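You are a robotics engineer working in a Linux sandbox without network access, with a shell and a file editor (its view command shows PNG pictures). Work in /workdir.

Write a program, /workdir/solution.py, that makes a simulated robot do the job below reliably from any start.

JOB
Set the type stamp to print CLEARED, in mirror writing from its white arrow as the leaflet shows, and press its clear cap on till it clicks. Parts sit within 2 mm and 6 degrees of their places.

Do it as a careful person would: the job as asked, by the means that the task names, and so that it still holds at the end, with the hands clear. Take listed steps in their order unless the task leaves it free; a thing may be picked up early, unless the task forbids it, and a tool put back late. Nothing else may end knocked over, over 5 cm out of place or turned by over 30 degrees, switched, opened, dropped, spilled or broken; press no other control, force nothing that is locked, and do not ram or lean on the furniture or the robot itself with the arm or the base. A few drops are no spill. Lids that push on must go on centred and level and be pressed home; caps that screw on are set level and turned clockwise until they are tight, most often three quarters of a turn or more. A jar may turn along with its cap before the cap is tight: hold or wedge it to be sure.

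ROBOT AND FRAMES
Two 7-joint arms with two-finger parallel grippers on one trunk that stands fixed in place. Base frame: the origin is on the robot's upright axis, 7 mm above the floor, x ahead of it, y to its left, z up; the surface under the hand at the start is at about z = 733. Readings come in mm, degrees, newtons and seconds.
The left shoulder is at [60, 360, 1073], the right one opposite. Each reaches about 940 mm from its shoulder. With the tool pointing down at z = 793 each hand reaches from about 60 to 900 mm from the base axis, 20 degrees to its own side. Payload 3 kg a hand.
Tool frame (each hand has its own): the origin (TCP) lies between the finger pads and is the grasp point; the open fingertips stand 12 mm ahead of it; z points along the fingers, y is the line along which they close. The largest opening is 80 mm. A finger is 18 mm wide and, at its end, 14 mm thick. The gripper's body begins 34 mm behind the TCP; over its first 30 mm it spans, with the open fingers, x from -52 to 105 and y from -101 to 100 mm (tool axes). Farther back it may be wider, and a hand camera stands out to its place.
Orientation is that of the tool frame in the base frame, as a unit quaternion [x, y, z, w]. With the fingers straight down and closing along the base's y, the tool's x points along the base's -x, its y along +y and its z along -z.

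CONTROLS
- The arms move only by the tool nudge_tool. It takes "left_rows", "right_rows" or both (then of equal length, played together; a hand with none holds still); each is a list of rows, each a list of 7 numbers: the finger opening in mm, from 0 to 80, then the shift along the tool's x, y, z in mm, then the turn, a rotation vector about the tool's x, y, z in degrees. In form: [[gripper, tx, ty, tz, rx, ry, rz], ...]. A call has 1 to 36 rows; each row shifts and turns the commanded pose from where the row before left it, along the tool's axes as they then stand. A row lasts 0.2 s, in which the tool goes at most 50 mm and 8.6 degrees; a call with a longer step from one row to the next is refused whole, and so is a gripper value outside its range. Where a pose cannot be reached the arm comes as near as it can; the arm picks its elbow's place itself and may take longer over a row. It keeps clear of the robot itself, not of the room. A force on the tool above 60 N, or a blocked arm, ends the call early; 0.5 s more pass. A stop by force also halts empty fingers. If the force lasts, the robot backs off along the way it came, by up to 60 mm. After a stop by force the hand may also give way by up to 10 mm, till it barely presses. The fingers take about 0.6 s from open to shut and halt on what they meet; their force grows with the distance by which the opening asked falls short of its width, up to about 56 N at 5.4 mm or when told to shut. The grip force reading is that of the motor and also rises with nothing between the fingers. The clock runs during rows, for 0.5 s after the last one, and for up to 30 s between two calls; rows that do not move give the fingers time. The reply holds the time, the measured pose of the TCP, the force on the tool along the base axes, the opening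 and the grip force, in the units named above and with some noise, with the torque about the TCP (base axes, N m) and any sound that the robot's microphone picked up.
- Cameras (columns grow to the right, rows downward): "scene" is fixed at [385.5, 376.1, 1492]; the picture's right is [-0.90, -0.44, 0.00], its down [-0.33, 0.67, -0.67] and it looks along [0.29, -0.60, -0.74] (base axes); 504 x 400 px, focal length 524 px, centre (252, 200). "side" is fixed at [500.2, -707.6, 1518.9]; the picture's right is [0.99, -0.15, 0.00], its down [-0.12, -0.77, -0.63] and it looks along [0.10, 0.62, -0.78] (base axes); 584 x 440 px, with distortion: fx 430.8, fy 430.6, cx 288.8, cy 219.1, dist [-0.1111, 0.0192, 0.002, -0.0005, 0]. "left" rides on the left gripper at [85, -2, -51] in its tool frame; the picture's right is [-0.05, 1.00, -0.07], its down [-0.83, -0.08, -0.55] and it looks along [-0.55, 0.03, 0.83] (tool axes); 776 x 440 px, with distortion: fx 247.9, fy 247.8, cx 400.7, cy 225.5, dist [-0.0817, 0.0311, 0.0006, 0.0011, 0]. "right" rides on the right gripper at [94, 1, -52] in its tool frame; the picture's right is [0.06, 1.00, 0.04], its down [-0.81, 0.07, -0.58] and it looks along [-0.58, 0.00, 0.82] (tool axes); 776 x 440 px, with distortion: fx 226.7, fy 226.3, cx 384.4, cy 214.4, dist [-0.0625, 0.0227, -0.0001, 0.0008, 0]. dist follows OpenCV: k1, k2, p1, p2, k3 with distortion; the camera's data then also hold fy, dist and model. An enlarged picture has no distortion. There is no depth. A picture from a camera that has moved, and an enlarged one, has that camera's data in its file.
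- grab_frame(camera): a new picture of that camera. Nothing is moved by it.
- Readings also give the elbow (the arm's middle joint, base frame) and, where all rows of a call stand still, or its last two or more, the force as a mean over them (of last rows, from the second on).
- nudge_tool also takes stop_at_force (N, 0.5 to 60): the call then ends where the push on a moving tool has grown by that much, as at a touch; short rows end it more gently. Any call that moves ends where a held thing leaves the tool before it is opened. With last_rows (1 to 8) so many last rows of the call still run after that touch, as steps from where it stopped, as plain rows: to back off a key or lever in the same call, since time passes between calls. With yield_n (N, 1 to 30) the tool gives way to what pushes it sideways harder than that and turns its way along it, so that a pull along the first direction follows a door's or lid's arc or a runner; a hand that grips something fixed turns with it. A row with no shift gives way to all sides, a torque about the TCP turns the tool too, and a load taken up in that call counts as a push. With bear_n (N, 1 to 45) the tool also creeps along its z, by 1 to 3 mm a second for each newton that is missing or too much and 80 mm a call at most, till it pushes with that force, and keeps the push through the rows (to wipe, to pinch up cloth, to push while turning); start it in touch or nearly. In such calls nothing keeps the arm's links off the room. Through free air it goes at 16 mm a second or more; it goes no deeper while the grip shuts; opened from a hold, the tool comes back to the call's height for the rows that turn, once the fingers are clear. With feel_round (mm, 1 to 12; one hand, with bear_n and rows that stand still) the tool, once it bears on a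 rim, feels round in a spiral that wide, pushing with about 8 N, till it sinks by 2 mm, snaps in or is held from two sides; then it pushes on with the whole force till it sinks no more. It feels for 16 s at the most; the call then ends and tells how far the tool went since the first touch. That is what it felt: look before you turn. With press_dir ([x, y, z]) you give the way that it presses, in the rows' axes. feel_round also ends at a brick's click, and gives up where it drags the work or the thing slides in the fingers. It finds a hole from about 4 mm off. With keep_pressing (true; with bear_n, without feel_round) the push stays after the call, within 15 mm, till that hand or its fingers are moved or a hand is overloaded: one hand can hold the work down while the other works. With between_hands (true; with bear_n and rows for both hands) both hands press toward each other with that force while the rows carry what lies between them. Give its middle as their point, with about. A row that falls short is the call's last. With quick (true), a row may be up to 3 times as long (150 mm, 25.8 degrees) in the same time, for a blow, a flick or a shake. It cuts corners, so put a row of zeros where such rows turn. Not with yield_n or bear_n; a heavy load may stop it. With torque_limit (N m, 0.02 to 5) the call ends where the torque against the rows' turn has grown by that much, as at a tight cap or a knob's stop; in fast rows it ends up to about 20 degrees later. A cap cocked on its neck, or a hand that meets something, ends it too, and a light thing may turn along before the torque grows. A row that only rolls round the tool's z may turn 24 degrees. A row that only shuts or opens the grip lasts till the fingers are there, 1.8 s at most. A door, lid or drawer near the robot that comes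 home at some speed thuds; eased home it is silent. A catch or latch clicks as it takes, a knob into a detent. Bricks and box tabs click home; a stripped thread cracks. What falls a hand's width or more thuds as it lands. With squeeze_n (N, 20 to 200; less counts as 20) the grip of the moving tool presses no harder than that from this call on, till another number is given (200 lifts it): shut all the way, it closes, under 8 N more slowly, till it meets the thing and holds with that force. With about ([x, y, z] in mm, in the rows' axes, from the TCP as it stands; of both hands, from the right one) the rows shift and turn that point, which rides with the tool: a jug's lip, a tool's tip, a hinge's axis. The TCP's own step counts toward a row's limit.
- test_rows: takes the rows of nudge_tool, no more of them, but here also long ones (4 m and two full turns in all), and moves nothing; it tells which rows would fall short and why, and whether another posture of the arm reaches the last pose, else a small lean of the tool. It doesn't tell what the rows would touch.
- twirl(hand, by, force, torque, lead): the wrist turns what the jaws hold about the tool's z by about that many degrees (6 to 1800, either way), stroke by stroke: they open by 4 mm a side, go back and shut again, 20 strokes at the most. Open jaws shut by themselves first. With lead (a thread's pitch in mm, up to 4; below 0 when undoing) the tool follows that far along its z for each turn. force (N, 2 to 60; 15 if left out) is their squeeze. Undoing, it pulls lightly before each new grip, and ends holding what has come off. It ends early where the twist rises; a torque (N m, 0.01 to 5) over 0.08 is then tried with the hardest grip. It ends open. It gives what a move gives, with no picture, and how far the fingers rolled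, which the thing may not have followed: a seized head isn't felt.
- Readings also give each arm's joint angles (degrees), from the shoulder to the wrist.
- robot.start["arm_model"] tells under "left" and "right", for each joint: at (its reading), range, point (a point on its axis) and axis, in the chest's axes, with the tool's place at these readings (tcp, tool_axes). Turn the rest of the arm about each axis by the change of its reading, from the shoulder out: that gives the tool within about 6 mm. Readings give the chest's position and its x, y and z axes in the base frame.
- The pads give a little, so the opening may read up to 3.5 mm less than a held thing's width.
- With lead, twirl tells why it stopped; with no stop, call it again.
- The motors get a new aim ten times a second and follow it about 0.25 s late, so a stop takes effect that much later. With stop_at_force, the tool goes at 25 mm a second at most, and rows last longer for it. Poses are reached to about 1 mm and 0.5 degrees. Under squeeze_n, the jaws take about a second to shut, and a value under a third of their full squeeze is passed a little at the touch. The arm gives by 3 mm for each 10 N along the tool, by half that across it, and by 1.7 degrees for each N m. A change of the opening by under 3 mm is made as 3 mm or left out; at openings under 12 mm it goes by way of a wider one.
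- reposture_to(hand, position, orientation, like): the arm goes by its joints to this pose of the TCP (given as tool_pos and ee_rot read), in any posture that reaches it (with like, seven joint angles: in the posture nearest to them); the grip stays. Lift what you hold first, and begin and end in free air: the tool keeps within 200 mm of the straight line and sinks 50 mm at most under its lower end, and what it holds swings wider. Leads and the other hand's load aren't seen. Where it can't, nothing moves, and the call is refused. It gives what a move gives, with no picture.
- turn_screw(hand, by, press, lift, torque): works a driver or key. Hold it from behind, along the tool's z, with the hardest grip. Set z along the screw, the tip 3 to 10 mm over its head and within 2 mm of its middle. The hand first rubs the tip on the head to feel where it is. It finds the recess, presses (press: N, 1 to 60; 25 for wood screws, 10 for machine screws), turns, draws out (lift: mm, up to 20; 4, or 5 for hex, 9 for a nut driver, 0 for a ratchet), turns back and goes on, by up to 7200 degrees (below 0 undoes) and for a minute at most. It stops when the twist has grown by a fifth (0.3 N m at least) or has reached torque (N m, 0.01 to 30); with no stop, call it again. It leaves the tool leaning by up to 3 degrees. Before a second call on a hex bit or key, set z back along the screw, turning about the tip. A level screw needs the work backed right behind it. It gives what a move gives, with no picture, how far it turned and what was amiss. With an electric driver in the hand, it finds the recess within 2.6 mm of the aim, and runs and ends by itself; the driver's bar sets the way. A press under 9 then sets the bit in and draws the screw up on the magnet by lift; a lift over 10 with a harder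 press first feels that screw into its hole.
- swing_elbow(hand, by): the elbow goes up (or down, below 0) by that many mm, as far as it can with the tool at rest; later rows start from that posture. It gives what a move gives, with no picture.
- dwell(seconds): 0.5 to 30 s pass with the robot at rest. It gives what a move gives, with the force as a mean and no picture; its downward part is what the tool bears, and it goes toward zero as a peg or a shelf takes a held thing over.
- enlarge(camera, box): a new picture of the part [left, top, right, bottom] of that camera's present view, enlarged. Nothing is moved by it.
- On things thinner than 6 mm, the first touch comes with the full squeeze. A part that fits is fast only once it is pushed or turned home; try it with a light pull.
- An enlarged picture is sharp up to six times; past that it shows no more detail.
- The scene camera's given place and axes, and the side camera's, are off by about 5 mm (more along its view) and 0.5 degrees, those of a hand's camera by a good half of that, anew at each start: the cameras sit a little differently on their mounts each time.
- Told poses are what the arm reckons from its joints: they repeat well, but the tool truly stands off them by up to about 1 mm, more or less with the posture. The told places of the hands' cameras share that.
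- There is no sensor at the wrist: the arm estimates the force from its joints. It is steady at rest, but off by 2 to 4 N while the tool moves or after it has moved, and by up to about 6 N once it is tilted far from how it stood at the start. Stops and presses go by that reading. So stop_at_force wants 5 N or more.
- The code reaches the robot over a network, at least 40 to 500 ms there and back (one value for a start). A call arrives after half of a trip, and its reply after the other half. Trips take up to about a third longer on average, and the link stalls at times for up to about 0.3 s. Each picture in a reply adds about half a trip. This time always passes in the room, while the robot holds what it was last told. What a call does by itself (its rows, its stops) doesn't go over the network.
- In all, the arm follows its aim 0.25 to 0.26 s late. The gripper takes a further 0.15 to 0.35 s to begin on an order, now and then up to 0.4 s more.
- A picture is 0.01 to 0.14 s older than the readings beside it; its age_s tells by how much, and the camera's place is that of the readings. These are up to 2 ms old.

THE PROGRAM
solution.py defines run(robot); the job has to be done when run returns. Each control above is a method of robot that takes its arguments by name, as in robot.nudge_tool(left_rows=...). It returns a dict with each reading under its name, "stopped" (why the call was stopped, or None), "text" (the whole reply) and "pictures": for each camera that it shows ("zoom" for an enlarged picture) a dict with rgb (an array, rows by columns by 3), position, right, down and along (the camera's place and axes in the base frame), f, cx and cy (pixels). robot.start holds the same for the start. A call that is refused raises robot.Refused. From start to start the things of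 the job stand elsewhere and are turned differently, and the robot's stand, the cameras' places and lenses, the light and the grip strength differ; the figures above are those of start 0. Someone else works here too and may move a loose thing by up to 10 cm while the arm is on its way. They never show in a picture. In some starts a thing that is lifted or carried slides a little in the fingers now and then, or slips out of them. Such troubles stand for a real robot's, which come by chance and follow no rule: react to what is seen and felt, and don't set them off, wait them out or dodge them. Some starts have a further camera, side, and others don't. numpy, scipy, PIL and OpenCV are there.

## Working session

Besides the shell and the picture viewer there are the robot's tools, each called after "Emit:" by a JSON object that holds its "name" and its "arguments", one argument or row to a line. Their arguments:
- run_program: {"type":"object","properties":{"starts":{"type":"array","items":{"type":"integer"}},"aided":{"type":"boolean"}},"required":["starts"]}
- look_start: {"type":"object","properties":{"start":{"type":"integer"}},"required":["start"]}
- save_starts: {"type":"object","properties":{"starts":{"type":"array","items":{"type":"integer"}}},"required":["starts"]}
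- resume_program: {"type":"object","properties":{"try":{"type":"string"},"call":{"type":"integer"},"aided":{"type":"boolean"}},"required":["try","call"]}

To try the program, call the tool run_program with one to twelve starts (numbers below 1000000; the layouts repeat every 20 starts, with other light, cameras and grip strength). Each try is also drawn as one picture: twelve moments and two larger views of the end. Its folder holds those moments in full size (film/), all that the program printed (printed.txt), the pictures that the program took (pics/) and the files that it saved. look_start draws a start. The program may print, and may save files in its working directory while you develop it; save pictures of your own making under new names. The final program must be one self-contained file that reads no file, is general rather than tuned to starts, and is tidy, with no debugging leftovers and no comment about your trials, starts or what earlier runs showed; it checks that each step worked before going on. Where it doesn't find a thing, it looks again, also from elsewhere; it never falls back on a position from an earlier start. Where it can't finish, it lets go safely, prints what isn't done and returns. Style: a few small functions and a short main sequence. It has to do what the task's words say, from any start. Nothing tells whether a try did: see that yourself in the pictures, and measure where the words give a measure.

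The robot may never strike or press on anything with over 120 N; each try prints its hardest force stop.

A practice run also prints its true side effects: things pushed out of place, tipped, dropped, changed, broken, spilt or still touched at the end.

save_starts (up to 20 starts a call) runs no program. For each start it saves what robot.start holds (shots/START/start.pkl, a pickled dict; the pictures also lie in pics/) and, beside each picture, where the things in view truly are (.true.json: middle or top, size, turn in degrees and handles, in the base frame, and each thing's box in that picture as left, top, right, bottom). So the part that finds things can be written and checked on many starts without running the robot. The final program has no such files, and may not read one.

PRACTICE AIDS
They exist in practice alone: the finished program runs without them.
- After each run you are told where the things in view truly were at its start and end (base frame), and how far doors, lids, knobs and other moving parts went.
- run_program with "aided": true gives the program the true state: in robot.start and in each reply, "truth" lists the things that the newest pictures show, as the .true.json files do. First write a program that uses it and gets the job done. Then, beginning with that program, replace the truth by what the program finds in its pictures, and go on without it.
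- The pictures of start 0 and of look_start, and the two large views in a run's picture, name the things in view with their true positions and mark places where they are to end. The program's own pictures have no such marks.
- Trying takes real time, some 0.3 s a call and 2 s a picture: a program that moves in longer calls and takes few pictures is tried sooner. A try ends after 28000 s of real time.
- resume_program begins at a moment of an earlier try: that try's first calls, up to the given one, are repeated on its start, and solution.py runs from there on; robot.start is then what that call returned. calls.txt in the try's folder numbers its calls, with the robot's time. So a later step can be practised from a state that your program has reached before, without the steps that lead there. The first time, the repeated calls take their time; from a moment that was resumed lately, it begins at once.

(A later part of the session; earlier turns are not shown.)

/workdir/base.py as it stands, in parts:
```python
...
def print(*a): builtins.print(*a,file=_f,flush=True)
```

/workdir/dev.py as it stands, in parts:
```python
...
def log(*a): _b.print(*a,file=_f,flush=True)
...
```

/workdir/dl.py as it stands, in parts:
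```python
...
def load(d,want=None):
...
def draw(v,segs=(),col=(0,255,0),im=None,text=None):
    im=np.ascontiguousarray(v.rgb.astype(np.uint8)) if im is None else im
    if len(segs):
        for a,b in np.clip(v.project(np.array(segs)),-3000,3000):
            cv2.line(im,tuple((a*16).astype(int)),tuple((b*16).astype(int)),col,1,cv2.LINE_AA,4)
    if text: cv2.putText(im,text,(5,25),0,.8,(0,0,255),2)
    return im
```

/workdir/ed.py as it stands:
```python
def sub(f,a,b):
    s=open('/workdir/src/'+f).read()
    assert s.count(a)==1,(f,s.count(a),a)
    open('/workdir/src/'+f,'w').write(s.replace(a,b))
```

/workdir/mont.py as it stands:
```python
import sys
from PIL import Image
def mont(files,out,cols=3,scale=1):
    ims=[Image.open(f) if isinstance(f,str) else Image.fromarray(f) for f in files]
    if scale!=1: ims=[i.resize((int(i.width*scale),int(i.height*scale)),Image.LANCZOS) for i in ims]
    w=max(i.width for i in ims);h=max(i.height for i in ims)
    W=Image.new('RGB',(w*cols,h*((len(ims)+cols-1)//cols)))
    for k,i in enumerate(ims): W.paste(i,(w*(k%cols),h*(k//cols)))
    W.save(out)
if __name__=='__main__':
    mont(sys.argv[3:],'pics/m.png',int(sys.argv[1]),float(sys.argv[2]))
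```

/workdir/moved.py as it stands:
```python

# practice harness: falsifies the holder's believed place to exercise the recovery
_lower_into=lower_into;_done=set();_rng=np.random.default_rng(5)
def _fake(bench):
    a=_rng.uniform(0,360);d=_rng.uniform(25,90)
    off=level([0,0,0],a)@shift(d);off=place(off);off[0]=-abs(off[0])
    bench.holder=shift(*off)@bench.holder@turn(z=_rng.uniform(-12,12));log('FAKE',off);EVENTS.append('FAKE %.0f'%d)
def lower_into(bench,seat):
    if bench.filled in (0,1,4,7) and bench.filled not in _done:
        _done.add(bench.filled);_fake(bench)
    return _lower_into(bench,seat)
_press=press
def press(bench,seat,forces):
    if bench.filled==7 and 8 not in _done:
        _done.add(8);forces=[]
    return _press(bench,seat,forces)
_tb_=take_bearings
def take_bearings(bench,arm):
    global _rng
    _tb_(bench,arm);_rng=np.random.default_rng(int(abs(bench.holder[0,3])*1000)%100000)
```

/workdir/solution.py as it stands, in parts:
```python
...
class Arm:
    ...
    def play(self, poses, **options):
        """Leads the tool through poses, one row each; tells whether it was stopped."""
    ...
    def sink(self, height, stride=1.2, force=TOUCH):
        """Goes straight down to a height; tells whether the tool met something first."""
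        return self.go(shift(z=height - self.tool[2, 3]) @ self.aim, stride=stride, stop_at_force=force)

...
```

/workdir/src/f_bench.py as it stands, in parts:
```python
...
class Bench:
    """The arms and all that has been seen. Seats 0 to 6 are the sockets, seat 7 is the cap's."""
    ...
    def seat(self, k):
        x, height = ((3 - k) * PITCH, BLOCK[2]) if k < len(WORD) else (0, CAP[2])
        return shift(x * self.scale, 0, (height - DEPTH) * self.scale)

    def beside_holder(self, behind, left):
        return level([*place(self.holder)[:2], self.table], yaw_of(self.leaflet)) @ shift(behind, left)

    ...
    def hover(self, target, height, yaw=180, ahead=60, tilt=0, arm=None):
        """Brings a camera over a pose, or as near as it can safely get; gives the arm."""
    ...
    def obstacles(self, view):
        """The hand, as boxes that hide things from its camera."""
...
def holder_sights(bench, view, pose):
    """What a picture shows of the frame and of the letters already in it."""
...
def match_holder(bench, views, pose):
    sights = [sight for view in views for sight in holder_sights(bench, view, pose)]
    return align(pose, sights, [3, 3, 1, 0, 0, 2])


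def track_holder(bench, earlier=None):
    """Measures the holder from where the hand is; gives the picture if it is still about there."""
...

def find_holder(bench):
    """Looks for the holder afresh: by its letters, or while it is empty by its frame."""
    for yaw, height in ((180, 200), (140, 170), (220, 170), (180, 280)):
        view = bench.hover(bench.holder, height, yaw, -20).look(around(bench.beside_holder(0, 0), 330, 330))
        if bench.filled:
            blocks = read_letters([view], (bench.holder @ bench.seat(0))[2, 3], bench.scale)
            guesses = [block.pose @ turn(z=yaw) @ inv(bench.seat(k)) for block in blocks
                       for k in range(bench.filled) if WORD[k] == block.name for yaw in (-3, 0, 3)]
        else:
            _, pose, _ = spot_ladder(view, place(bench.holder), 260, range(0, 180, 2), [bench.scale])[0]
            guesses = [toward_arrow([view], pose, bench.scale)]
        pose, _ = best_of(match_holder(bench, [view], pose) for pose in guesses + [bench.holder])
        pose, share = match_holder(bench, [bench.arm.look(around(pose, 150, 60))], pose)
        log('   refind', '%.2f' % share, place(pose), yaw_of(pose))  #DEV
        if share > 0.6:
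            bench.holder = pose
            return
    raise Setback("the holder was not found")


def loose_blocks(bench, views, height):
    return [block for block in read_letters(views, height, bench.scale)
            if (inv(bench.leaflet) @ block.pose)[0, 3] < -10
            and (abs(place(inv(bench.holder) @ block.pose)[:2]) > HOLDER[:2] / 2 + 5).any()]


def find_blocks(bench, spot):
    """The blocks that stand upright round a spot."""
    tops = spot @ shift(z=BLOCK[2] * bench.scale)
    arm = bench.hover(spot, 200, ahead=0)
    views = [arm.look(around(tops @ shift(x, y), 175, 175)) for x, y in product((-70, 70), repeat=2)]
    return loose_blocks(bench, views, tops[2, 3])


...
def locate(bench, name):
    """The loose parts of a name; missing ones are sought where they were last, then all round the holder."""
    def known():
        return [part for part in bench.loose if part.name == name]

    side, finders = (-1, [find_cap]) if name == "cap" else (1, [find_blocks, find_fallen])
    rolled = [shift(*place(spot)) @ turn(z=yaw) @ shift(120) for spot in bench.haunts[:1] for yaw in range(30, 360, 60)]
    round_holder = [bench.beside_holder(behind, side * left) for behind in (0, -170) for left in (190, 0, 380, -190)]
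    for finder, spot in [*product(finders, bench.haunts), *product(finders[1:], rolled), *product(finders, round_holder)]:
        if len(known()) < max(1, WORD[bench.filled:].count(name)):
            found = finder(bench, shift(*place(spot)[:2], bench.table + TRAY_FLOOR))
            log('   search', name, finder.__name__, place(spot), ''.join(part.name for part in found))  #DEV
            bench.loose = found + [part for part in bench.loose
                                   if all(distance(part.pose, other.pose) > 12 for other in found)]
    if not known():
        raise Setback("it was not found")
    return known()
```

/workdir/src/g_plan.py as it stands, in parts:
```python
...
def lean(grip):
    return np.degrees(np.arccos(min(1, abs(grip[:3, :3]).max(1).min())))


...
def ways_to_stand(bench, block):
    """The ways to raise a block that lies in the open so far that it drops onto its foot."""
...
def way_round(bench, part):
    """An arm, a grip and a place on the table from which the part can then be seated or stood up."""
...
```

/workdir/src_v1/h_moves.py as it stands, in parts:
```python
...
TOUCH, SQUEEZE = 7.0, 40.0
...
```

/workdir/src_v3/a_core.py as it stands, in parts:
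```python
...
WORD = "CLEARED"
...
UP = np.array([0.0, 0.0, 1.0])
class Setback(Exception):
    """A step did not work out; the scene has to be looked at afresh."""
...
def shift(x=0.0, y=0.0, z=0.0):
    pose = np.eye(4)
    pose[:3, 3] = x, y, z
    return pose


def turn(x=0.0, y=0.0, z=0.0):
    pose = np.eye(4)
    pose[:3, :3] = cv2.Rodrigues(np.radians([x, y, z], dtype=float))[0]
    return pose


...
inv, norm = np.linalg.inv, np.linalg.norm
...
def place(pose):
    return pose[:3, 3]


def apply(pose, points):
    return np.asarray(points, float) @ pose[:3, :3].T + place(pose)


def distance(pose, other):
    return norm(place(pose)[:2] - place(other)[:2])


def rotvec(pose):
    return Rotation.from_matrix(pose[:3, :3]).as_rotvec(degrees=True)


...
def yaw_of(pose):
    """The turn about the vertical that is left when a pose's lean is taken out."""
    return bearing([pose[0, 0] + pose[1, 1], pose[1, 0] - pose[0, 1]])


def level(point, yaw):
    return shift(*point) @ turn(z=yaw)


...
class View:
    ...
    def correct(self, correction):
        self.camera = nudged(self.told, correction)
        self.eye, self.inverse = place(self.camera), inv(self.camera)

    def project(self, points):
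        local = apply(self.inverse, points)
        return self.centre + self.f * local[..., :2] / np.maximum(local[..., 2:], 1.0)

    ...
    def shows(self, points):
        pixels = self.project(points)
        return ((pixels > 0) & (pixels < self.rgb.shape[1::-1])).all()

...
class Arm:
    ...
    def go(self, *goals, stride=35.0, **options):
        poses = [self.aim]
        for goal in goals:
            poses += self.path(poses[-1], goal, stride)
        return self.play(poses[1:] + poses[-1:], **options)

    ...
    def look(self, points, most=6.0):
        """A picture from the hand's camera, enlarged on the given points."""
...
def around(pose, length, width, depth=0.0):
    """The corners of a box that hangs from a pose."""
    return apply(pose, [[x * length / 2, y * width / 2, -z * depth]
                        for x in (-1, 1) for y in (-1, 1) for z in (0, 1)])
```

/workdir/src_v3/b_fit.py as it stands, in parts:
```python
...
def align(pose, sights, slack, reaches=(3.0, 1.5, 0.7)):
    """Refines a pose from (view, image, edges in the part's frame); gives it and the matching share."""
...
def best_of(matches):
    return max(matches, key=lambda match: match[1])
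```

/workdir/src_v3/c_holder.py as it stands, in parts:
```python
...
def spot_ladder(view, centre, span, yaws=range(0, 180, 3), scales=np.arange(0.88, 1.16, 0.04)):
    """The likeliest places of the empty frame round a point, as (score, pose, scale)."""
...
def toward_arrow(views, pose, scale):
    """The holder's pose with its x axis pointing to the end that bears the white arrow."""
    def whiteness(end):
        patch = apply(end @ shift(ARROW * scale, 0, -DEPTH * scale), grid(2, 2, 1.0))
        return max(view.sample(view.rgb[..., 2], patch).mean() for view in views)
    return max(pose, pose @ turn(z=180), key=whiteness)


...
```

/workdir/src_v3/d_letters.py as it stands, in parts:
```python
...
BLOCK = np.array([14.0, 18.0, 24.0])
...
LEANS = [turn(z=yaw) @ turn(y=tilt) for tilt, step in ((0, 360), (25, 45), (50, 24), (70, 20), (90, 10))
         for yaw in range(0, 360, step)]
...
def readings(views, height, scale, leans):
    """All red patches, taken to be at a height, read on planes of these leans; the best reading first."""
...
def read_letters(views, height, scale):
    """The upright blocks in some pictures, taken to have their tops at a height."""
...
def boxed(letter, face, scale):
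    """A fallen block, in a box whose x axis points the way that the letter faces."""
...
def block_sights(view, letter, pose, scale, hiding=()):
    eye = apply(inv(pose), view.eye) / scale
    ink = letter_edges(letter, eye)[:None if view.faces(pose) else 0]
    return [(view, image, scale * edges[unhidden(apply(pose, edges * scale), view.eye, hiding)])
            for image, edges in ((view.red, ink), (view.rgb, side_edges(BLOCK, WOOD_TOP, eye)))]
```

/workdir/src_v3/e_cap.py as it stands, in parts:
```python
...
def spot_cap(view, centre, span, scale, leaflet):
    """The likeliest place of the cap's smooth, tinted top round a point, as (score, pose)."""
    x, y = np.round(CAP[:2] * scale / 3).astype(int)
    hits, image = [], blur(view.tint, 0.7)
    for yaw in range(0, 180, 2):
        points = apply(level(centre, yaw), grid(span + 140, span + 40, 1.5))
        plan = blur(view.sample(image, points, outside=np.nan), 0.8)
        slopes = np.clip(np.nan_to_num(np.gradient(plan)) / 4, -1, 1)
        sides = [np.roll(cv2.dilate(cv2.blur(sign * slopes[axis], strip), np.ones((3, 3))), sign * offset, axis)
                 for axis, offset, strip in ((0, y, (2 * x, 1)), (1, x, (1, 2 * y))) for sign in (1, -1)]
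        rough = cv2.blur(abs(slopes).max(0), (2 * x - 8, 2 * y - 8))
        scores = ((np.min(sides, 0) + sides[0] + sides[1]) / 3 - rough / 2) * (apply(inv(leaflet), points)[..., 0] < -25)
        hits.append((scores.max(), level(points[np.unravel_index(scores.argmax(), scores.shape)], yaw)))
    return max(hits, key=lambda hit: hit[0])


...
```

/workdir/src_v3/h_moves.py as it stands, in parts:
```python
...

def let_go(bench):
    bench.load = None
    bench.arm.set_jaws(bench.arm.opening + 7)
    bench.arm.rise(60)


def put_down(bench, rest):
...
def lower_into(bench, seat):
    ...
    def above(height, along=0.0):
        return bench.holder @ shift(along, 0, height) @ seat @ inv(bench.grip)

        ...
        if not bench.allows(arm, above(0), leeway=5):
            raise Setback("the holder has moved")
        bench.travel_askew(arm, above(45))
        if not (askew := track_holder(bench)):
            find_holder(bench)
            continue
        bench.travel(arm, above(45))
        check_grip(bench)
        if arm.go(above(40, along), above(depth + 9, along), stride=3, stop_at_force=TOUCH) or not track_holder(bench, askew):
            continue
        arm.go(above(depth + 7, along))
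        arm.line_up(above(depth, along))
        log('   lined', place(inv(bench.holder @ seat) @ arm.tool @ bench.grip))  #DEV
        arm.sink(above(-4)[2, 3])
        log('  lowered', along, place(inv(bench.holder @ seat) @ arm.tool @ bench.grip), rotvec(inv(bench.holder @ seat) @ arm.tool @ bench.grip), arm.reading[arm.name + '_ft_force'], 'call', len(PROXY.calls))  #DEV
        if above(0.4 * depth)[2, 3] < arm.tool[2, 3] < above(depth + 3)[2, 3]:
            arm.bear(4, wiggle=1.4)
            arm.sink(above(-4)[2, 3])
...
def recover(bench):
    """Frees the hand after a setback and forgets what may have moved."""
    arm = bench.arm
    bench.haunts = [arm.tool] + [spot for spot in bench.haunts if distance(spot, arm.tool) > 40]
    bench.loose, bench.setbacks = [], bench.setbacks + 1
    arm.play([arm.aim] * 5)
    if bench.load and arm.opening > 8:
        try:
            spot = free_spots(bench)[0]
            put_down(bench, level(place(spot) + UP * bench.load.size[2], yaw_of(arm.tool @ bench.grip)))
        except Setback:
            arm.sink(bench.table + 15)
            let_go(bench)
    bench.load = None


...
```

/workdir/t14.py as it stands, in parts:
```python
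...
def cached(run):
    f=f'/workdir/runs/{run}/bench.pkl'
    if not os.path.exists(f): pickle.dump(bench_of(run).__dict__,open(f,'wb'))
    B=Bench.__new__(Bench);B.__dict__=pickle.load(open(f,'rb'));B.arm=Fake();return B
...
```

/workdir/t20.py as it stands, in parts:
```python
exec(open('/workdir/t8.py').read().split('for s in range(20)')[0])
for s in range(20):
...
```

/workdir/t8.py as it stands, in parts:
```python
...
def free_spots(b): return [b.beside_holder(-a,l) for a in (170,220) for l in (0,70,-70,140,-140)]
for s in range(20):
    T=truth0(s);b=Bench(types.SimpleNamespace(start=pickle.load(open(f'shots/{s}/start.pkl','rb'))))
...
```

```bash
cd /workdir && cat > t21.py <<'E'
from t14 import *
run='023_start49';B=cached(run);B.filled=1
V=load(run,lambda t,n:'find_holder' in t and 70<n<95);ims=[]
for v in V:
    v.correct(B.corr[v.arm]);B.arm.opening=v.opening
    bl=read_letters([v],(B.holder@B.seat(0))[2,3],B.scale)
    print(v.n,[(b.name,place(b.pose).round()) for b in bl if b.name=='C'],'true %.2f'%match_holder(B,[v],B.holder)[1],'wrong %.2f'%match_holder(B,[v],B.holder@shift(52.5))[1])
    p=match_holder(B,[v],B.holder@shift(52.5))[0]
    ims.append(draw(v,np.concatenate([apply(p,e) for _,_,e in holder_sights(B,v,p)]),text=str(v.n)))
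mont(ims[:4],'pics/m.png',2)
im=Image.open('pics/m.png');im.resize((im.width*2//3,im.height*2//3)).save('pics/m.png')
E
python3 t21.py
```

```text
81 [] true 0.46 wrong 0.32
82 [('C', array([665., -45., 776.]))] true 0.94 wrong 0.58
84 [] true 0.43 wrong 0.27
85 [('C', array([665., -45., 776.]))] true 0.95 wrong 0.55
87 [] true 0.39 wrong 0.30
88 [('C', array([665., -45., 776.]))] true 0.94 wrong 0.52
90 [] true 0.48 wrong 0.27
91 [('C', array([665., -45., 776.]))] true 0.93 wrong 0.54
```

View /workdir/pics/m.png

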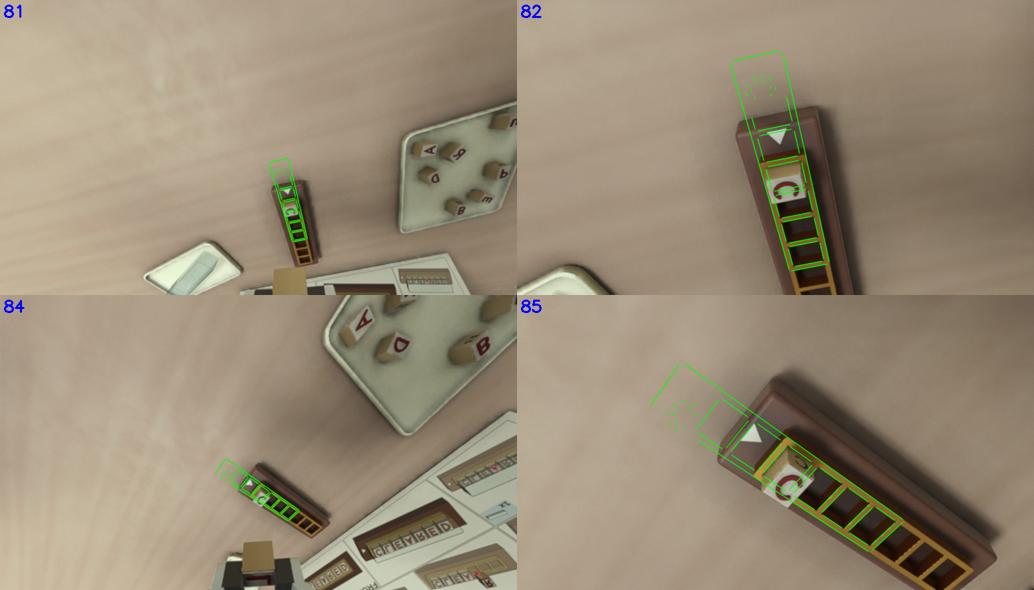

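```bash
cd /workdir && python3 - <<'E'
from ed import sub
s=open('src/f_bench.py').read()
a=s.index('def find_holder(bench):');b=s.index('def loose_blocks')
s=s[:a]+'''def tiles(arm, spot):
    """Four enlarged pictures that together cover a spot's surroundings."""
    return [arm.look(around(spot @ shift(x, y), 175, 175)) for x, y in product((-70, 70), repeat=2)]


def holder_guesses(bench, arm):
    """Where the holder may be, going by its letters or, while it is empty, by its frame."""
    if not bench.filled:
        view = arm.look(around(bench.beside_holder(0, 0), 330, 330))
        _, pose, _ = spot_ladder(view, place(bench.holder), 260, range(0, 180, 2), [bench.scale])[0]
        return [view], [toward_arrow([view], pose, bench.scale)]
    middle = bench.holder @ bench.seat(bench.filled // 2)
    views = tiles(arm, shift(*place(middle)))
    return views, [block.pose @ turn(z=yaw) @ inv(bench.seat(k))
                   for block in read_letters(views, middle[2, 3], bench.scale)
                   for k in range(bench.filled) if WORD[k] == block.name for yaw in (-3, 0, 3)]


def find_holder(bench):
    """Looks for the holder afresh, and makes sure of it in an enlarged picture."""
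    for yaw, height in ((180, 200), (140, 170), (220, 170), (180, 260)):
        views, guesses = holder_guesses(bench, bench.hover(bench.holder, height, yaw, -20))
        pose, _ = best_of(match_holder(bench, views, guess) for guess in guesses + [bench.holder])
        pose, share = match_holder(bench, [bench.arm.look(around(pose, 150, 60))], pose)
        log('   refind', '%.2f' % share, place(pose), yaw_of(pose))  #DEV
        if share > 0.68:
            bench.holder = pose
            return
    raise Setback("the holder was not found")


'''+s[b:]
open('src/f_bench.py','w').write(s)
sub('f_bench.py','''    arm = bench.hover(spot, 200, ahead=0)
    views = [arm.look(around(tops @ shift(x, y), 175, 175)) for x, y in product((-70, 70), repeat=2)]
    return loose_blocks(bench, views, tops[2, 3])''','''    return loose_blocks(bench, tiles(bench.hover(spot, 200, ahead=0), tops), tops[2, 3])''')
sub('f_bench.py','''    rolled = [shift(*place(spot)) @ turn(z=yaw) @ shift(120) for spot in bench.haunts[:1] for yaw in range(30, 360, 60)]
    round_holder = [bench.beside_holder(behind, side * left) for behind in (0, -170) for left in (190, 0, 380, -190)]
    for finder, spot in [*product(finders, bench.haunts), *product(finders[1:], rolled), *product(finders, round_holder)]:
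''','''    rolled = [level(place(spot), yaw) @ shift(120) for spot in bench.haunts[:1] for yaw in range(30, 360, 60)]
    all_round = [bench.beside_holder(behind, side * left) for behind in (0, -170) for left in (190, 0, 380, -190)]
    for finder, spot in (*product(finders, bench.haunts), *product(finders[1:], rolled), *product(finders, all_round)):
''')
sub('e_cap.py','''        scores = ((np.min(sides, 0) + sides[0] + sides[1]) / 3 - rough / 2) * (apply(inv(leaflet), points)[..., 0] < -25)
''','''        in_front = apply(inv(leaflet), points)[..., 0] < -25
        scores = ((np.min(sides, 0) + sides[0] + sides[1]) / 3 - rough / 2) * in_front
''')
sub('h_moves.py','''        if arm.go(above(40, along), above(depth + 9, along), stride=3, stop_at_force=TOUCH) or not track_holder(bench, askew):
''','''        touched = arm.go(above(40, along), above(depth + 9, along), stride=3, stop_at_force=TOUCH)
        if touched or not track_holder(bench, askew):
''')
E
cat > t22.py <<'E'
exec(open('/workdir/t8.py').read().split('for s in range(20)')[0])
B=pickle.load(open('runs/023_start49/bench.pkl','rb'))
start,_=pickle.load(open('runs/023_start49/log.pkl','rb'))
b=Bench(types.SimpleNamespace(start=start));b.holder,b.scale,b.leaflet,b.filled=B['holder'],B['scale'],B['leaflet'],1
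for roll in (0,90):
  part=boxed('L',level([626.86,-68.57,b.table+6.72],0)@turn(y=90)@turn(z=roll),b.scale);b.loose=[part]
  for sb in (0,1):
    b.setbacks=sb
    try: a,g,r=way_round(b,part);print(a.name,place(g),lean(g),place(r),yaw_of(r))
    except Setback: print('FAIL',[ (len(ways_to_stand(b,replace(part,pose=level(place(sp)+UP*part.size[2],y))))) for sp in free_spots(b)[:1] for y in range(0,360,20)])
print(yaw_of(b.leaflet),b.table)
E
python3 t22.py; python3 calls.py 023_start49 278 285 | cut -c1-220
```

```text
right [ 0.   -0.    2.79] 0.0 [549.09 -65.04 745.89] -140.0
right [ 0.   -0.    2.79] 0.0 [549.09 -65.04 745.89] -140.0
right [ 0. -0.  1.] 0.0 [549.09 -65.04 749.95] -140.0
right [ 0. -0.  1.] 0.0 [549.09 -65.04 749.95] -140.0
9.800000000000184 731.6866251378785
278 achieve>set_letter>bring>make_ready>locate>find_fallen>hover>travel>go>play r 11 80.0 [-5.4, -76.2, 0.0, -0.0, 0.0, -65.0] {} 597.4 [588.5, -160.5, 831.2] F [1.4, 0.4, -0.6] op 80.0  []
279 enlarge achieve>set_letter>bring>make_ready>locate>find_fallen>look
280 achieve>set_letter>bring>make_ready>locate>find_fallen>hover>travel>go>play r 11 80.0 [-5.4, -76.2, 0.0, -0.0, 0.0, -65.0] {} 601.1 [608.9, -82.1, 831.2] F [0.6, 0.6, -1.1] op 80.0  []
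281 enlarge achieve>set_letter>bring>make_ready>locate>find_fallen>look
282 achieve>set_letter>bring>make_ready>way_round>free_spots>hover>travel>go>play r 27 80.0 [-19.5, 68.5, -100.0, -0.0, -0.0, 198.1] {} 611.3 [483.6, -75.8, 931.7] F [1.8, 1.0, -1.7] op 80.0  []
283 enlarge achieve>set_letter>bring>make_ready>way_round>free_spots>look
284 achieve>recover>play r 5 80.0 [0.0, 0.0, 0.0, 0.0, 0.0, -0.0] {} 613.9 [483.7, -75.8, 931.8] F [1.8, 0.9, -1.7] op 80.0  []
285 park>go>play r 11 80.0 [104.2, -354.0, -87.9, 0.0, -0.0, 0.0] {} 617.0 [380.4, -429.4, 1020.5] F [1.4, 0.0, 0.0] op 80.0  []
```

```bash
cd /workdir && python3 - <<'E'
from ed import sub
sub('h_moves.py','''    arm.play([arm.aim] * 5)
    if bench.load and arm.opening > 8:
        try:
            spot = free_spots(bench)[0]
            put_down(bench, level(place(spot) + UP * bench.load.size[2], yaw_of(arm.tool @ bench.grip)))
        except Setback:
            arm.sink(bench.table + 15)
            let_go(bench)
    bench.load = None
''','''    if still_holding(bench):
        with suppress(Setback):
            spot = free_spots(bench)[0]
            put_down(bench, level(place(spot) + UP * bench.load.size[2], yaw_of(arm.tool @ bench.grip)))
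    if still_holding(bench):
        arm.sink(bench.table + 15)
        let_go(bench)
    bench.load = None
''')
sub('h_moves.py','''def let_go(bench):''','''def still_holding(bench):
    """Gives empty fingers the time to shut, and tells whether the load keeps them apart."""
    if bench.load:
        bench.arm.play([bench.arm.aim] * 5)
    return bench.load is not None and bench.arm.opening > 8


def let_go(bench):''')
E
./build.sh; cat moved.py >> solution.py
```

```text
1347 solution.py
```

Emit:
{"name": "run_program", "arguments": {
  "starts": [49,56,65],
  "aided": true
}}

```text
start 49: the program ran to its end; ended at 2539 s after 1068 calls; force stops 0; side effects: none; picture: runs/024_start49/film.png
truly, at the start (base frame, mm): stamp holder middle [717.0, -36.0, 747.0], turned -170.0 degrees; letter c block middle [635.0, 206.0, 748.0], turned -81.0 degrees; letter l block middle [688.0, 166.0, 748.0], turned 135.0 degrees; letter e block middle [574.0, 220.0, 748.0], turned -172.0 degrees; letter a block middle [601.0, 128.0, 748.0], turned -174.0 degrees; letter r block middle [606.0, 167.0, 748.0], turned 55.0 degrees; letter e block middle [672.0, 239.0, 748.0], turned 169.0 degrees; letter d block middle [637.0, 149.0, 748.0], turned 125.0 degrees; stamp cap middle [809.0, -237.0, 750.0], turned -46.0 degrees; letter p block middle [633.0, 242.0, 748.0], turned -73.0 degrees; letter b block middle [688.0, 209.0, 748.0], turned -79.0 degrees; type tray middle [644.0, 198.0, 737.0], turned -76.0 degrees; cap tray middle [809.0, -237.0, 737.0], turned -63.0 degrees
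truly, at the end (base frame, mm): stamp holder middle [717.0, -36.0, 747.0], turned -170.0 degrees; letter c block middle [661.0, 27.0, 739.0], turned 168.0 degrees; letter l block middle [688.0, 166.0, 748.0], turned 135.0 degrees; letter e block middle [574.0, 220.0, 748.0], turned -172.0 degrees; letter a block middle [601.0, 128.0, 748.0], turned -174.0 degrees; letter r block middle [606.0, 167.0, 748.0], turned 55.0 degrees; letter e block middle [672.0, 239.0, 748.0], turned 169.0 degrees; letter d block middle [637.0, 149.0, 748.0], turned 125.0 degrees; stamp cap middle [809.0, -237.0, 750.0], turned -46.0 degrees; letter p block middle [633.0, 242.0, 748.0], turned -73.0 degrees
Not done: letter C, letter L, letter E, letter A, letter R, letter E, letter D, the cap. Gave up at letter C: it was not found.
FAKE 66; set_letter 0: the hand was stopped on its way @52; set_letter 0: it was not found @289; set_letter 0: it was not found @548; set_letter 0: it was not found @807; set_letter 0: it was not found @1066

start 56: the program ran to its end; ended at 573 s after 355 calls; force stops 0; side effects: none; picture: runs/024_start56/film.png
truly, at the start (base frame, mm): stamp holder middle [659.0, -49.0, 749.0], turned -145.0 degrees; letter c block middle [769.0, 120.0, 750.0], turned -26.0 degrees; letter l block middle [705.0, 236.0, 750.0], turned -48.0 degrees; letter e block middle [680.0, 120.0, 750.0], turned -23.0 degrees; letter a block middle [736.0, 156.0, 750.0], turned 116.0 degrees; letter r block middle [735.0, 113.0, 750.0], turned -158.0 degrees; letter e block middle [798.0, 189.0, 750.0], turned -147.0 degrees; letter d block middle [671.0, 182.0, 750.0], turned -46.0 degrees; stamp cap middle [659.0, -306.0, 753.0], turned 84.0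 degrees; cap tray middle [659.0, -306.0, 739.0], turned -104.0 degrees; letter p block middle [745.0, 209.0, 750.0], turned -103.0 degrees; type tray middle [733.0, 165.0, 739.0], turned -106.0 degrees; letter b block middle [776.0, 153.0, 750.0], turned -109.0 degrees; type stamp leaflet middle [884.0, -104.0, 866.0], turned -104.0 degrees
truly, at the end (base frame, mm): stamp holder middle [662.0, -48.0, 749.0], turned -145.0 degrees; letter c block middle [617.0, -79.0, 768.0], turned -145.0 degrees; letter l block middle [632.0, -69.0, 768.0], turned -145.0 degrees; letter e block middle [647.0, -58.0, 768.0], turned -145.0 degrees; letter a block middle [662.0, -48.0, 768.0], turned -145.0 degrees; letter r block middle [677.0, -38.0, 768.0], turned -145.0 degrees; letter e block middle [692.0, -27.0, 768.0], turned -145.0 degrees; letter d block middle [707.0, -17.0, 768.0], turned -146.0 degrees; stamp cap middle [662.0, -48.0, 770.0], turned -145.0 degrees; cap tray middle [659.0, -306.0, 739.0], turned -104.0 degrees
relay C; FAKE 74; FAKE 35; fA; FAKE 77; relay E; FAKE 70; press_cap_home 7: it did not click @344

start 65: the program ran to its end; ended at 633 s after 350 calls; force stops 0; side effects: none; picture: runs/024_start65/film.png
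truly, at the start (base frame, mm): stamp holder middle [681.0, -110.0, 748.0], turned 165.0 degrees; letter c block middle [638.0, 122.0, 749.0], turned 146.0 degrees; letter l block middle [757.0, 127.0, 749.0], turned -131.0 degrees; letter e block middle [677.0, 136.0, 749.0], turned 80.0 degrees; letter a block middle [698.0, 47.0, 749.0], turned -161.0 degrees; letter r block middle [633.0, 90.0, 749.0], turned 74.0 degrees; letter e block middle [739.0, 31.0, 749.0], turned -16.0 degrees; letter d block middle [691.0, 88.0, 749.0], turned 28.0 degrees; stamp cap middle [700.0, -319.0, 751.0], turned -130.0 degrees; letter p block middle [714.0, 148.0, 749.0], turned -102.0 degrees; type tray middle [703.0, 104.0, 738.0], turned -105.0 degrees; letter b block middle [747.0, 92.0, 749.0], turned -108.0 degrees; cap tray middle [685.0, -324.0, 738.0], turned -127.0 degrees
truly, at the end (base frame, mm): stamp holder middle [683.0, -111.0, 748.0], turned 166.0 degrees; letter c block middle [634.0, -98.0, 765.0], turned 166.0 degrees; letter l block middle [650.0, -102.0, 765.0], turned 166.0 degrees; letter e block middle [717.0, -119.0, 765.0], turned 166.0 degrees; letter a block middle [683.0, -110.0, 765.0], turned 166.0 degrees; letter r block middle [700.0, -115.0, 765.0], turned 166.0 degrees; letter e block middle [667.0, -106.0, 765.0], turned 166.0 degrees; letter d block middle [733.0, -123.0, 765.0], turned 166.0 degrees; stamp cap middle [683.0, -111.0, 768.0], turned -14.0 degrees; cap tray middle [685.0, -323.0, 738.0], turned -127.0 degrees
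relay C; FAKE 69; FAKE 32; fL; rim L; fL; FAKE 70; fE; FAKE 46; fcap; press_cap_home 7: it did not click @339
```

```bash
cd /workdir; sed -n '4,70p' runs/024_start49/out.txt | sed -E 's/ +/ /g' | cut -c1-110; cat t16.py
```

```text
 measure 0.93 [-0.12 -0.08 0.45] [0. 0. 1.07] true [0.5 0.2 0.3] 2 t0
 grip 1 0.88 [ 0.18 -0.3 0. ] [ 0. -0. -0.04] true [-0.5 0.1 0.3] -0 t0
FAKE [-18.39 63.22 0. ]
 holder 0.05 [0.07 1.42 0.14] -2.97
 STOP 52 run>run>achieve>set_letter>bring>lower_into>lower_into>find_holder>hover>travel>go>play stopped in ro
 EXTRA 52 {'heard': 'thud'}
SETBACK set_letter the hand was stopped on its way call 52
 search C find_blocks [678.5 26.2 928.5] BLEDRAPE
 search C find_blocks [634.63 206.38 759.28] PDBELREA
 fallen 0.88 0.34 [0.06 0.06 0.34 0.67 0.96] [646.65 32.94 10.92] [-0.99 0.14 -0.08]
 fallen 0.76 0.25 [0.08 0.18 0.25 0.47 0.71] [643.57 29.78 14.32] [-0.97 0.23 0.01]
 fallen 0.75 0.50 [0.12 0.21 0.5 0.52 0.78] [638.49 29.92 18.57] [-0.98 0.17 -0.06]
 fallen 0.73 0.50 [0.12 0.21 0.5 0.52 0.78] [638.49 29.92 18.58] [-0.98 0.17 -0.06]
 fallen 0.71 0.30 [0. 0. 0.3 0.33 0.54] [644.61 29.48 15.24] [ 0.05 -0.01 1. ]
 fallen 0.71 0.30 [0. 0. 0.3 0.33 0.5 ] [644.63 29.48 15.23] [ 0.06 -0.01 1. ]
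 fallen 0.71 0.36 [0. 0. 0.36 0.4 0.56] [644.81 29.58 15.45] [-0.03 -0.01 1. ]
 fallen 0.67 0.46 [0.06 0.15 0.46 0.46 0.54] [644.58 29.62 13.14] [-0.98 0.18 -0.02]
 search C find_fallen [678.5 26.2 928.5] 
 search C find_fallen [634.63 206.38 759.28] 
 search C find_fallen [782.42 86.2 928.5 ] 
 fallen 0.88 0.45 [0. 0.31 0.45 0.51 0.67] [645.5 38.01 11.37] [-0.99 0.09 -0.07]
 fallen 0.83 0.60 [0. 0.5 0.6 0.69 0.78] [646.08 31.99 11.37] [-0.98 0.15 -0.12]
 fallen 0.81 0.36 [0. 0.35 0.36 0.59 0.67] [646.11 37.6 11.24] [-0.99 0.07 -0.08]
 fallen 0.71 0.54 [0. 0.46 0.54 0.58 0.79] [646.8 31.59 10.83] [-0.98 0.13 -0.16]
 fallen 0.71 0.60 [0. 0.5 0.6 0.69 0.76] [646.04 32.01 11.4 ] [-0.98 0.16 -0.12]
 fallen 0.67 0.60 [0. 0.5 0.6 0.69 0.76] [646.07 31.99 11.37] [-0.98 0.15 -0.12]
 search C find_fallen [678.5 146.2 928.5] 
 fallen 0.76 0.25 [0. 0.02 0.25 0.42 0.58] [650.4 29.45 7.49] [-0.99 0.02 -0.14]
 fallen 0.73 0.25 [0. 0.02 0.25 0.42 0.58] [650.33 29.51 7.49] [-0.99 0.03 -0.14]
 fallen 0.73 0.25 [0. 0.02 0.25 0.42 0.58] [650.34 29.51 7.49] [-0.99 0.03 -0.14]
 search C find_fallen [574.58 86.2 928.5 ] 
 fallen 0.75 0.25 [0. 0. 0.25 0.39 0.61] [641.29 36.28 18.45] [-0.97 0.14 -0.19]
 fallen 0.75 0.25 [0. 0. 0.25 0.39 0.61] [641.29 36.28 18.44] [-0.97 0.14 -0.19]
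 fallen 0.75 0.25 [0. 0. 0.25 0.39 0.61] [641.29 36.28 18.44] [-0.97 0.14 -0.19]
 fallen 0.75 0.25 [0. 0. 0.25 0.45 0.62] [641.33 36.26 18.46] [-0.97 0.14 -0.19]
 search C find_fallen [574.58 -33.8 928.5 ] 
 fallen 0.71 0.29 [0. 0. 0.29 0.42 0.61] [630.77 17.27 27.63] [-0.94 0.3 -0.13]
 fallen 0.71 0.29 [0. 0. 0.29 0.42 0.61] [630.77 17.26 27.62] [-0.94 0.3 -0.13]
 fallen 0.71 0.29 [0. 0. 0.29 0.42 0.61] [630.77 17.27 27.63] [-0.94 0.3 -0.13]
 fallen 0.71 0.29 [0. 0. 0.29 0.42 0.61] [630.77 17.27 27.63] [-0.94 0.3 -0.13]
 fallen 0.71 0.29 [0. 0. 0.29 0.42 0.61] [630.77 17.25 27.62] [-0.94 0.3 -0.13]
 fallen 0.68 0.29 [0. 0. 0.29 0.42 0.61] [630.77 17.27 27.63] [-0.94 0.3 -0.13]
 search C find_fallen [678.5 -93.8 928.5] 
 search C find_fallen [782.42 -33.8 928.5 ] 
 search C find_blocks [666.32 214.07 730.84] BEDPELRA
 search C find_blocks [698.66 26.84 730.84] LDBEPRAE
 search C find_blocks [633.98 401.3 730.84] PBEEARD
 search C find_blocks [ 731. -160.39 730.84] 
 search C find_blocks [498.8 185.13 730.84] DREPA
 search C find_blocks [531.14 -2.1 730.84] RDABEL
 search C find_blocks [466.46 372.36 730.84] EAR
 search C find_blocks [ 563.48 -189.32 730.84] 
 search C find_fallen [666.32 214.07 730.84] 
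 fallen 0.79 0.28 [0. 0. 0.28 0.46 0.46] [650.54 29.21 8.25] [ 0.16 -0.07 0.99]
 fallen 0.75 0.42 [0.04 0.22 0.42 0.58 0.62] [646.48 29.58 10.77] [-0.97 0.2 -0.14]
 fallen 0.67 0.17 [0. 0. 0.17 0.35 0.36] [607.55 32.58 58.55] [-0.01 -0.03 1. ]
 search C find_fallen [698.66 26.84 730.84] 
 search C find_fallen [633.98 401.3 730.84] 
 search C find_fallen [ 731. -160.39 730.84] 
 search C find_fallen [498.8 185.13 730.84] 
 fallen 0.75 0.00 [0. 0. 0. 0.21 0.47] [640.03 37.91 16.91] [-0.98 0.1 -0.18]
 fallen 0.75 0.00 [0. 0. 0. 0.21 0.51] [641.6 37.05 15.04] [-0.99 0.11 -0.1 ]
 fallen 0.75 0.00 [0. 0. 0. 0.21 0.51] [641.61 37.05 15.03] [-0.99 0.11 -0.11]
 fallen 0.75 0.00 [0. 0. 0. 0.29 0.42] [640.9 37.15 16.37] [-0.97 0.09 -0.22]
 fallen 0.73 0.00 [0. 0. 0. 0.22 0.39] [650.82 29.42 8.22] [-0.91 -0.14 0.4 ]
 fallen 0.70 0.00 [0. 0. 0. 0.33 0.45] [632.72 43.08 24.13] [-0.98 0.13 -0.15]
 fallen 0.70 0.00 [0. 0. 0. 0.33 0.45] [632.7 43.09 24.14] [-0.98 0.13 -0.16]
import os
os.environ['OMP_NUM_THREADS']='1';os.environ['OPENBLAS_NUM_THREADS']='1'
from t15 import *
import dl,time
from multiprocessing import Pool
cv2.setNumThreads(1)
LOG=[]
dl.log=lambda *a:LOG.append(' '.join(map(str,a)))
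CASES=[(d.split('/')[-2],l.split()[1],int(l.split()[3])) for d in sorted(glob.glob('/workdir/runs/019*/out.txt')) for l in open(d) if l.startswith('DROP')]
def case(i):
    run,name,n=CASES[i];B=cached(run)
    V=load(run,lambda t,k:n-17<k<=n and ('find_fallen' in t or 'find_blocks' in t))
    for v in V: v.correct(B.corr[v.arm])
    t=[t for v in V for t in v.truth or [] if t['name']==f'letter {name.lower()} block'][-1]
    B.arm.opening=80;B.loose=loose_blocks(B,V[:4],B.table+4+24*B.scale)
    return B,name,V[:4],V[4:],t
def test(i):
    B,name,top,ring,t=case(i);LOG.clear();t0=time.time()
    f=spot_fallen(B,name,ring)
    e=(apply(f[0].pose,[0,0,-f[0].size[2]/2])-t['centre']).round(1) if f else None
    tl=np.degrees(np.arccos(f[0].face[2,2])).round() if f else ''
    return f"{i} {CASES[i][0][9:]} {name} tilt {t['tilt']} {tl} err {e} {time.time()-t0:.0f}s "+' | '.join(l[10:46] for l in LOG[-1:])+' n%d'%len(LOG)
if __name__=='__main__':
    for r in {c[0] for c in CASES}: cached(r)
    ids=[int(a) for a in sys.argv[1:]] or range(len(CASES))
    with Pool(os.cpu_count()) as p: print('\n'.join(p.map(test,ids,1)))
```

```bash
cd /workdir && nproc; cat > t23.py <<'E'
from t14 import *
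run='024_start49';B=cached(run);B.arm.opening=80
V=load(run,lambda t,n:'find_fallen' in t and n<160);ims=[]
for v in V: v.correct(B.corr[v.arm])
rings=[V[i:i+5] for i in range(0,len(V)-4,5)]
if __name__=='__main__':
  c=np.array([661,27,B.table+7.1]);print(B.table,B.scale,[t for t in V[0].truth if 'c block' in t['name']])
  for r in (0,3,4):
    for v in rings[r]:
        p=v.project(c);M=np.float32([[2.2,0,110-2.2*p[0]],[0,2.2,110-2.2*p[1]]])
        ims.append(cv2.warpAffine(v.rgb.astype(np.uint8),M,(220,220),flags=cv2.INTER_CUBIC))
  mont(ims,'pics/m.png',5)
E
python3 t23.py
```

```text
2
730.8385064013803 1.0179322674494657 [{'name': 'letter c block', 'centre': [661.0, 27.0, 739.0], 'size': [14.0, 18.0, 24.0], 'yaw': 168.0, 'tilt': 90, 'foot_top_z': [732.0, 746.0]}]
```

View /workdir/pics/m.png

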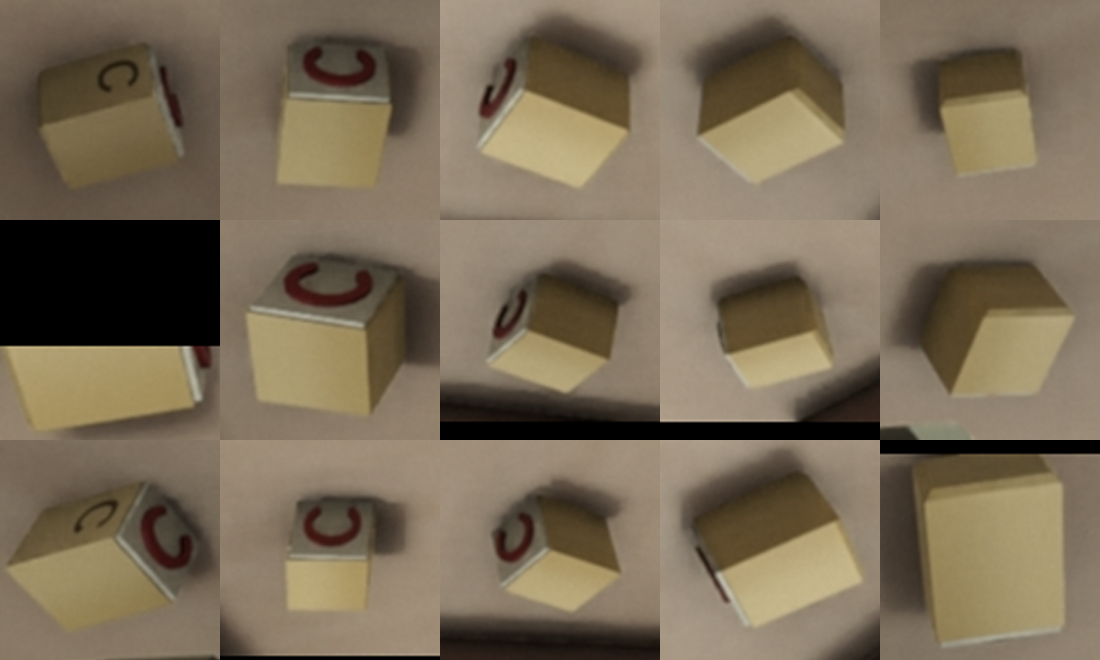

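```bash
cd /workdir && cat > t24.py <<'E'
from t23 import *
import dl
def match(pose,views,slack=(12,12,12,8,8,8)):
    S=[s for v in views if v.shows(around(pose,*BLOCK)) for s in block_sights(v,'C',pose,B.scale,B.obstacles(v))]
    return align(pose,S,slack)
for roll in (0,90,180,270):
    p=level([661,27,B.table+7.1],168)@shift(12.2)@turn(y=90)@turn(z=roll)
    q,s=match(p,rings[0]);print(roll,'%.2f'%s,place(q)-UP*B.table,q[2,:3],np.array([match(q,[v],[1]*6)[1] for v in rings[0]]))
    if roll==0 or s>best: best,T=s,q
for r in (0,3,4):
  print('ring',r,np.array([match(T,[v],[1]*6)[1] for v in rings[r]]))
  for i,v in enumerate(rings[r]):
    R=[x for x in readings([v],B.table+10,B.scale,LEANS) if distance(x[2],T)<20]
    for sc,n,p in R[:4]: print('  ',i,'%.2f'%sc,n,rotvec(inv(T)@p).round(),'-> %.2f'%match(p,[v])[1],rotvec(inv(T)@match(p,[v])[0]).round())
    if R:
        k=int(np.argmin([norm(rotvec(inv(T)@p))+99*(n!='C') for _,n,p in R]));print('     nearest',k,'%.2f'%R[k][0],rotvec(inv(T)@R[k][2]).round())
E
python3 t24.py
```

```text
0 0.66 [648.51  30.06   7.47] [-1. -0. -0.] [1.   0.66 0.61 0.84 1.  ]
90 0.47 [648.96  29.15   6.23] [-0.12  0.99 -0.02] [0.75 0.47 0.42 0.55 0.81]
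180 0.62 [649.03  29.98   7.57] [1.   0.   0.01] [1.   0.73 0.7  0.82 0.96]
270 0.39 [649.6   30.86   5.92] [ 0.21 -0.98 -0.05] [0.73 0.35 0.41 0.55 0.67]
ring 0 [1.   0.66 0.61 0.84 1.  ]
   0 0.68 L [-19. -12. -63.] -> 0.51 [-16.   4. -60.]
   0 0.64 L [-28. -19. -66.] -> 0.41 [-32. -13. -66.]
   0 0.63 L [-19. -12. -63.] -> 0.53 [-16.   4. -60.]
   0 0.62 L [ -33. -135.   -1.] -> 0.35 [ -29. -143.    2.]
     nearest 4 0.62 [ -9. -21. -10.]
   1 0.93 C [   0.   -2. -180.] -> 0.71 [   2.    1. -180.]
   1 0.92 C [   0.   -2. -180.] -> 0.71 [   2.    1. -180.]
   1 0.91 C [-127.   -1.  127.] -> 0.66 [-131.   -2.  122.]
   1 0.90 C [   0.   -2. -180.] -> 0.71 [   2.    1. -180.]
     nearest 314 0.00 [  7. -21.   7.]
   2 0.79 L [131.  92. -50.] -> 0.36 [134. 101. -44.]
   2 0.79 C [   0.   -2. -180.] -> 0.72 [  -3.   -3. -178.]
   2 0.79 L [115.  81. -62.] -> 0.29 [110.  84. -58.]
   2 0.79 L [115.  81. -62.] -> 0.31 [110.  85. -58.]
     nearest 64 0.70 [18. -3. 20.]
ring 3 [0.   0.7  0.59 0.86 0.77]
   1 0.96 C [   0.   -2. -180.] -> 0.80 [   2.    1. -180.]
   1 0.94 C [ -0.   2. 176.] -> 0.80 [   2.    1. -180.]
   1 0.94 C [ -0.   2. 176.] -> 0.80 [   2.    1. -180.]
   1 0.92 C [-121.  -62.  107.] -> 0.35 [-122.  -57.  108.]
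     nearest 251 0.35 [-41.  -5. -11.]
   2 0.80 L [  28.    1. -139.] -> 0.26 [  22.    1. -132.]
   2 0.80 L [ 76.  91. -65.] -> 0.34 [ 76.  93. -71.]
   2 0.79 L [ 80. 102. -61.] -> 0.31 [ 79.  98. -67.]
   2 0.79 B [   3. -133.   35.] -> 0.40 [  -6. -137.   27.]
     nearest 130 0.30 [ 18.   4. -24.]
   3 0.28 B [ 32. -34. -31.] -> 0.23 [ 43. -30. -37.]
   3 0.19 B [130. -36. -81.] -> 0.24 [120. -39. -65.]
   3 0.10 B [-137.    2.   92.] -> 0.16 [-132.   -4.   89.]
   3 0.10 B [ 107.  -34. -107.] -> 0.24 [ 106.  -34. -113.]
     nearest 0 0.28 [ 32. -34. -31.]
ring 4 [0.71 0.46 0.59 0.82 0.  ]
   0 0.92 C [ -0.   2. 176.] -> 0.79 [ -2.   1. 180.]
   0 0.90 C [ -0.   2. 176.] -> 0.79 [ -2.   1. 180.]
   0 0.89 C [ -0.   2. 176.] -> 0.79 [ -2.   1. 180.]
   0 0.87 C [ -0.   2. 176.] -> 0.79 [ -2.   1. 180.]
     nearest 197 0.52 [  -0.   -2. -152.]
   1 0.95 C [   0.   -2. -180.] -> 0.76 [  -1.    2. -179.]
   1 0.95 C [-98. -27. 147.] -> 0.38 [-97. -30. 144.]
   1 0.95 C [   1.   13. -175.] -> 0.76 [  -1.    2. -179.]
   1 0.94 C [ -0.   2. 176.] -> 0.76 [  -1.    2. -179.]
     nearest 260 0.29 [ -39. -104.   59.]
   2 0.92 C [   0.   -2. -180.] -> 0.71 [   0.    1. -179.]
   2 0.87 C [   0.   -2. -176.] -> 0.71 [   0.    1. -179.]
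   2 0.86 C [   0.   -2. -180.] -> 0.71 [   0.    1. -179.]
   2 0.85 C [   1.   13. -171.] -> 0.72 [   0.    1. -179.]
     nearest 223 0.28 [-21.  -5. -24.]
   3 0.63 L [  3. -22.  26.] -> 0.62 [ 0.  1. 31.]
   3 0.62 L [ 110. -122.   23.] -> 0.64 [-121.  132.    2.]
   3 0.61 L [ 24.  19. -74.] -> 0.57 [  2.   8. -82.]
   3 0.61 L [  25. -156.   11.] -> 0.34 [  19. -169.   -7.]
     nearest 0 0.63 [  3. -22.  26.]
```

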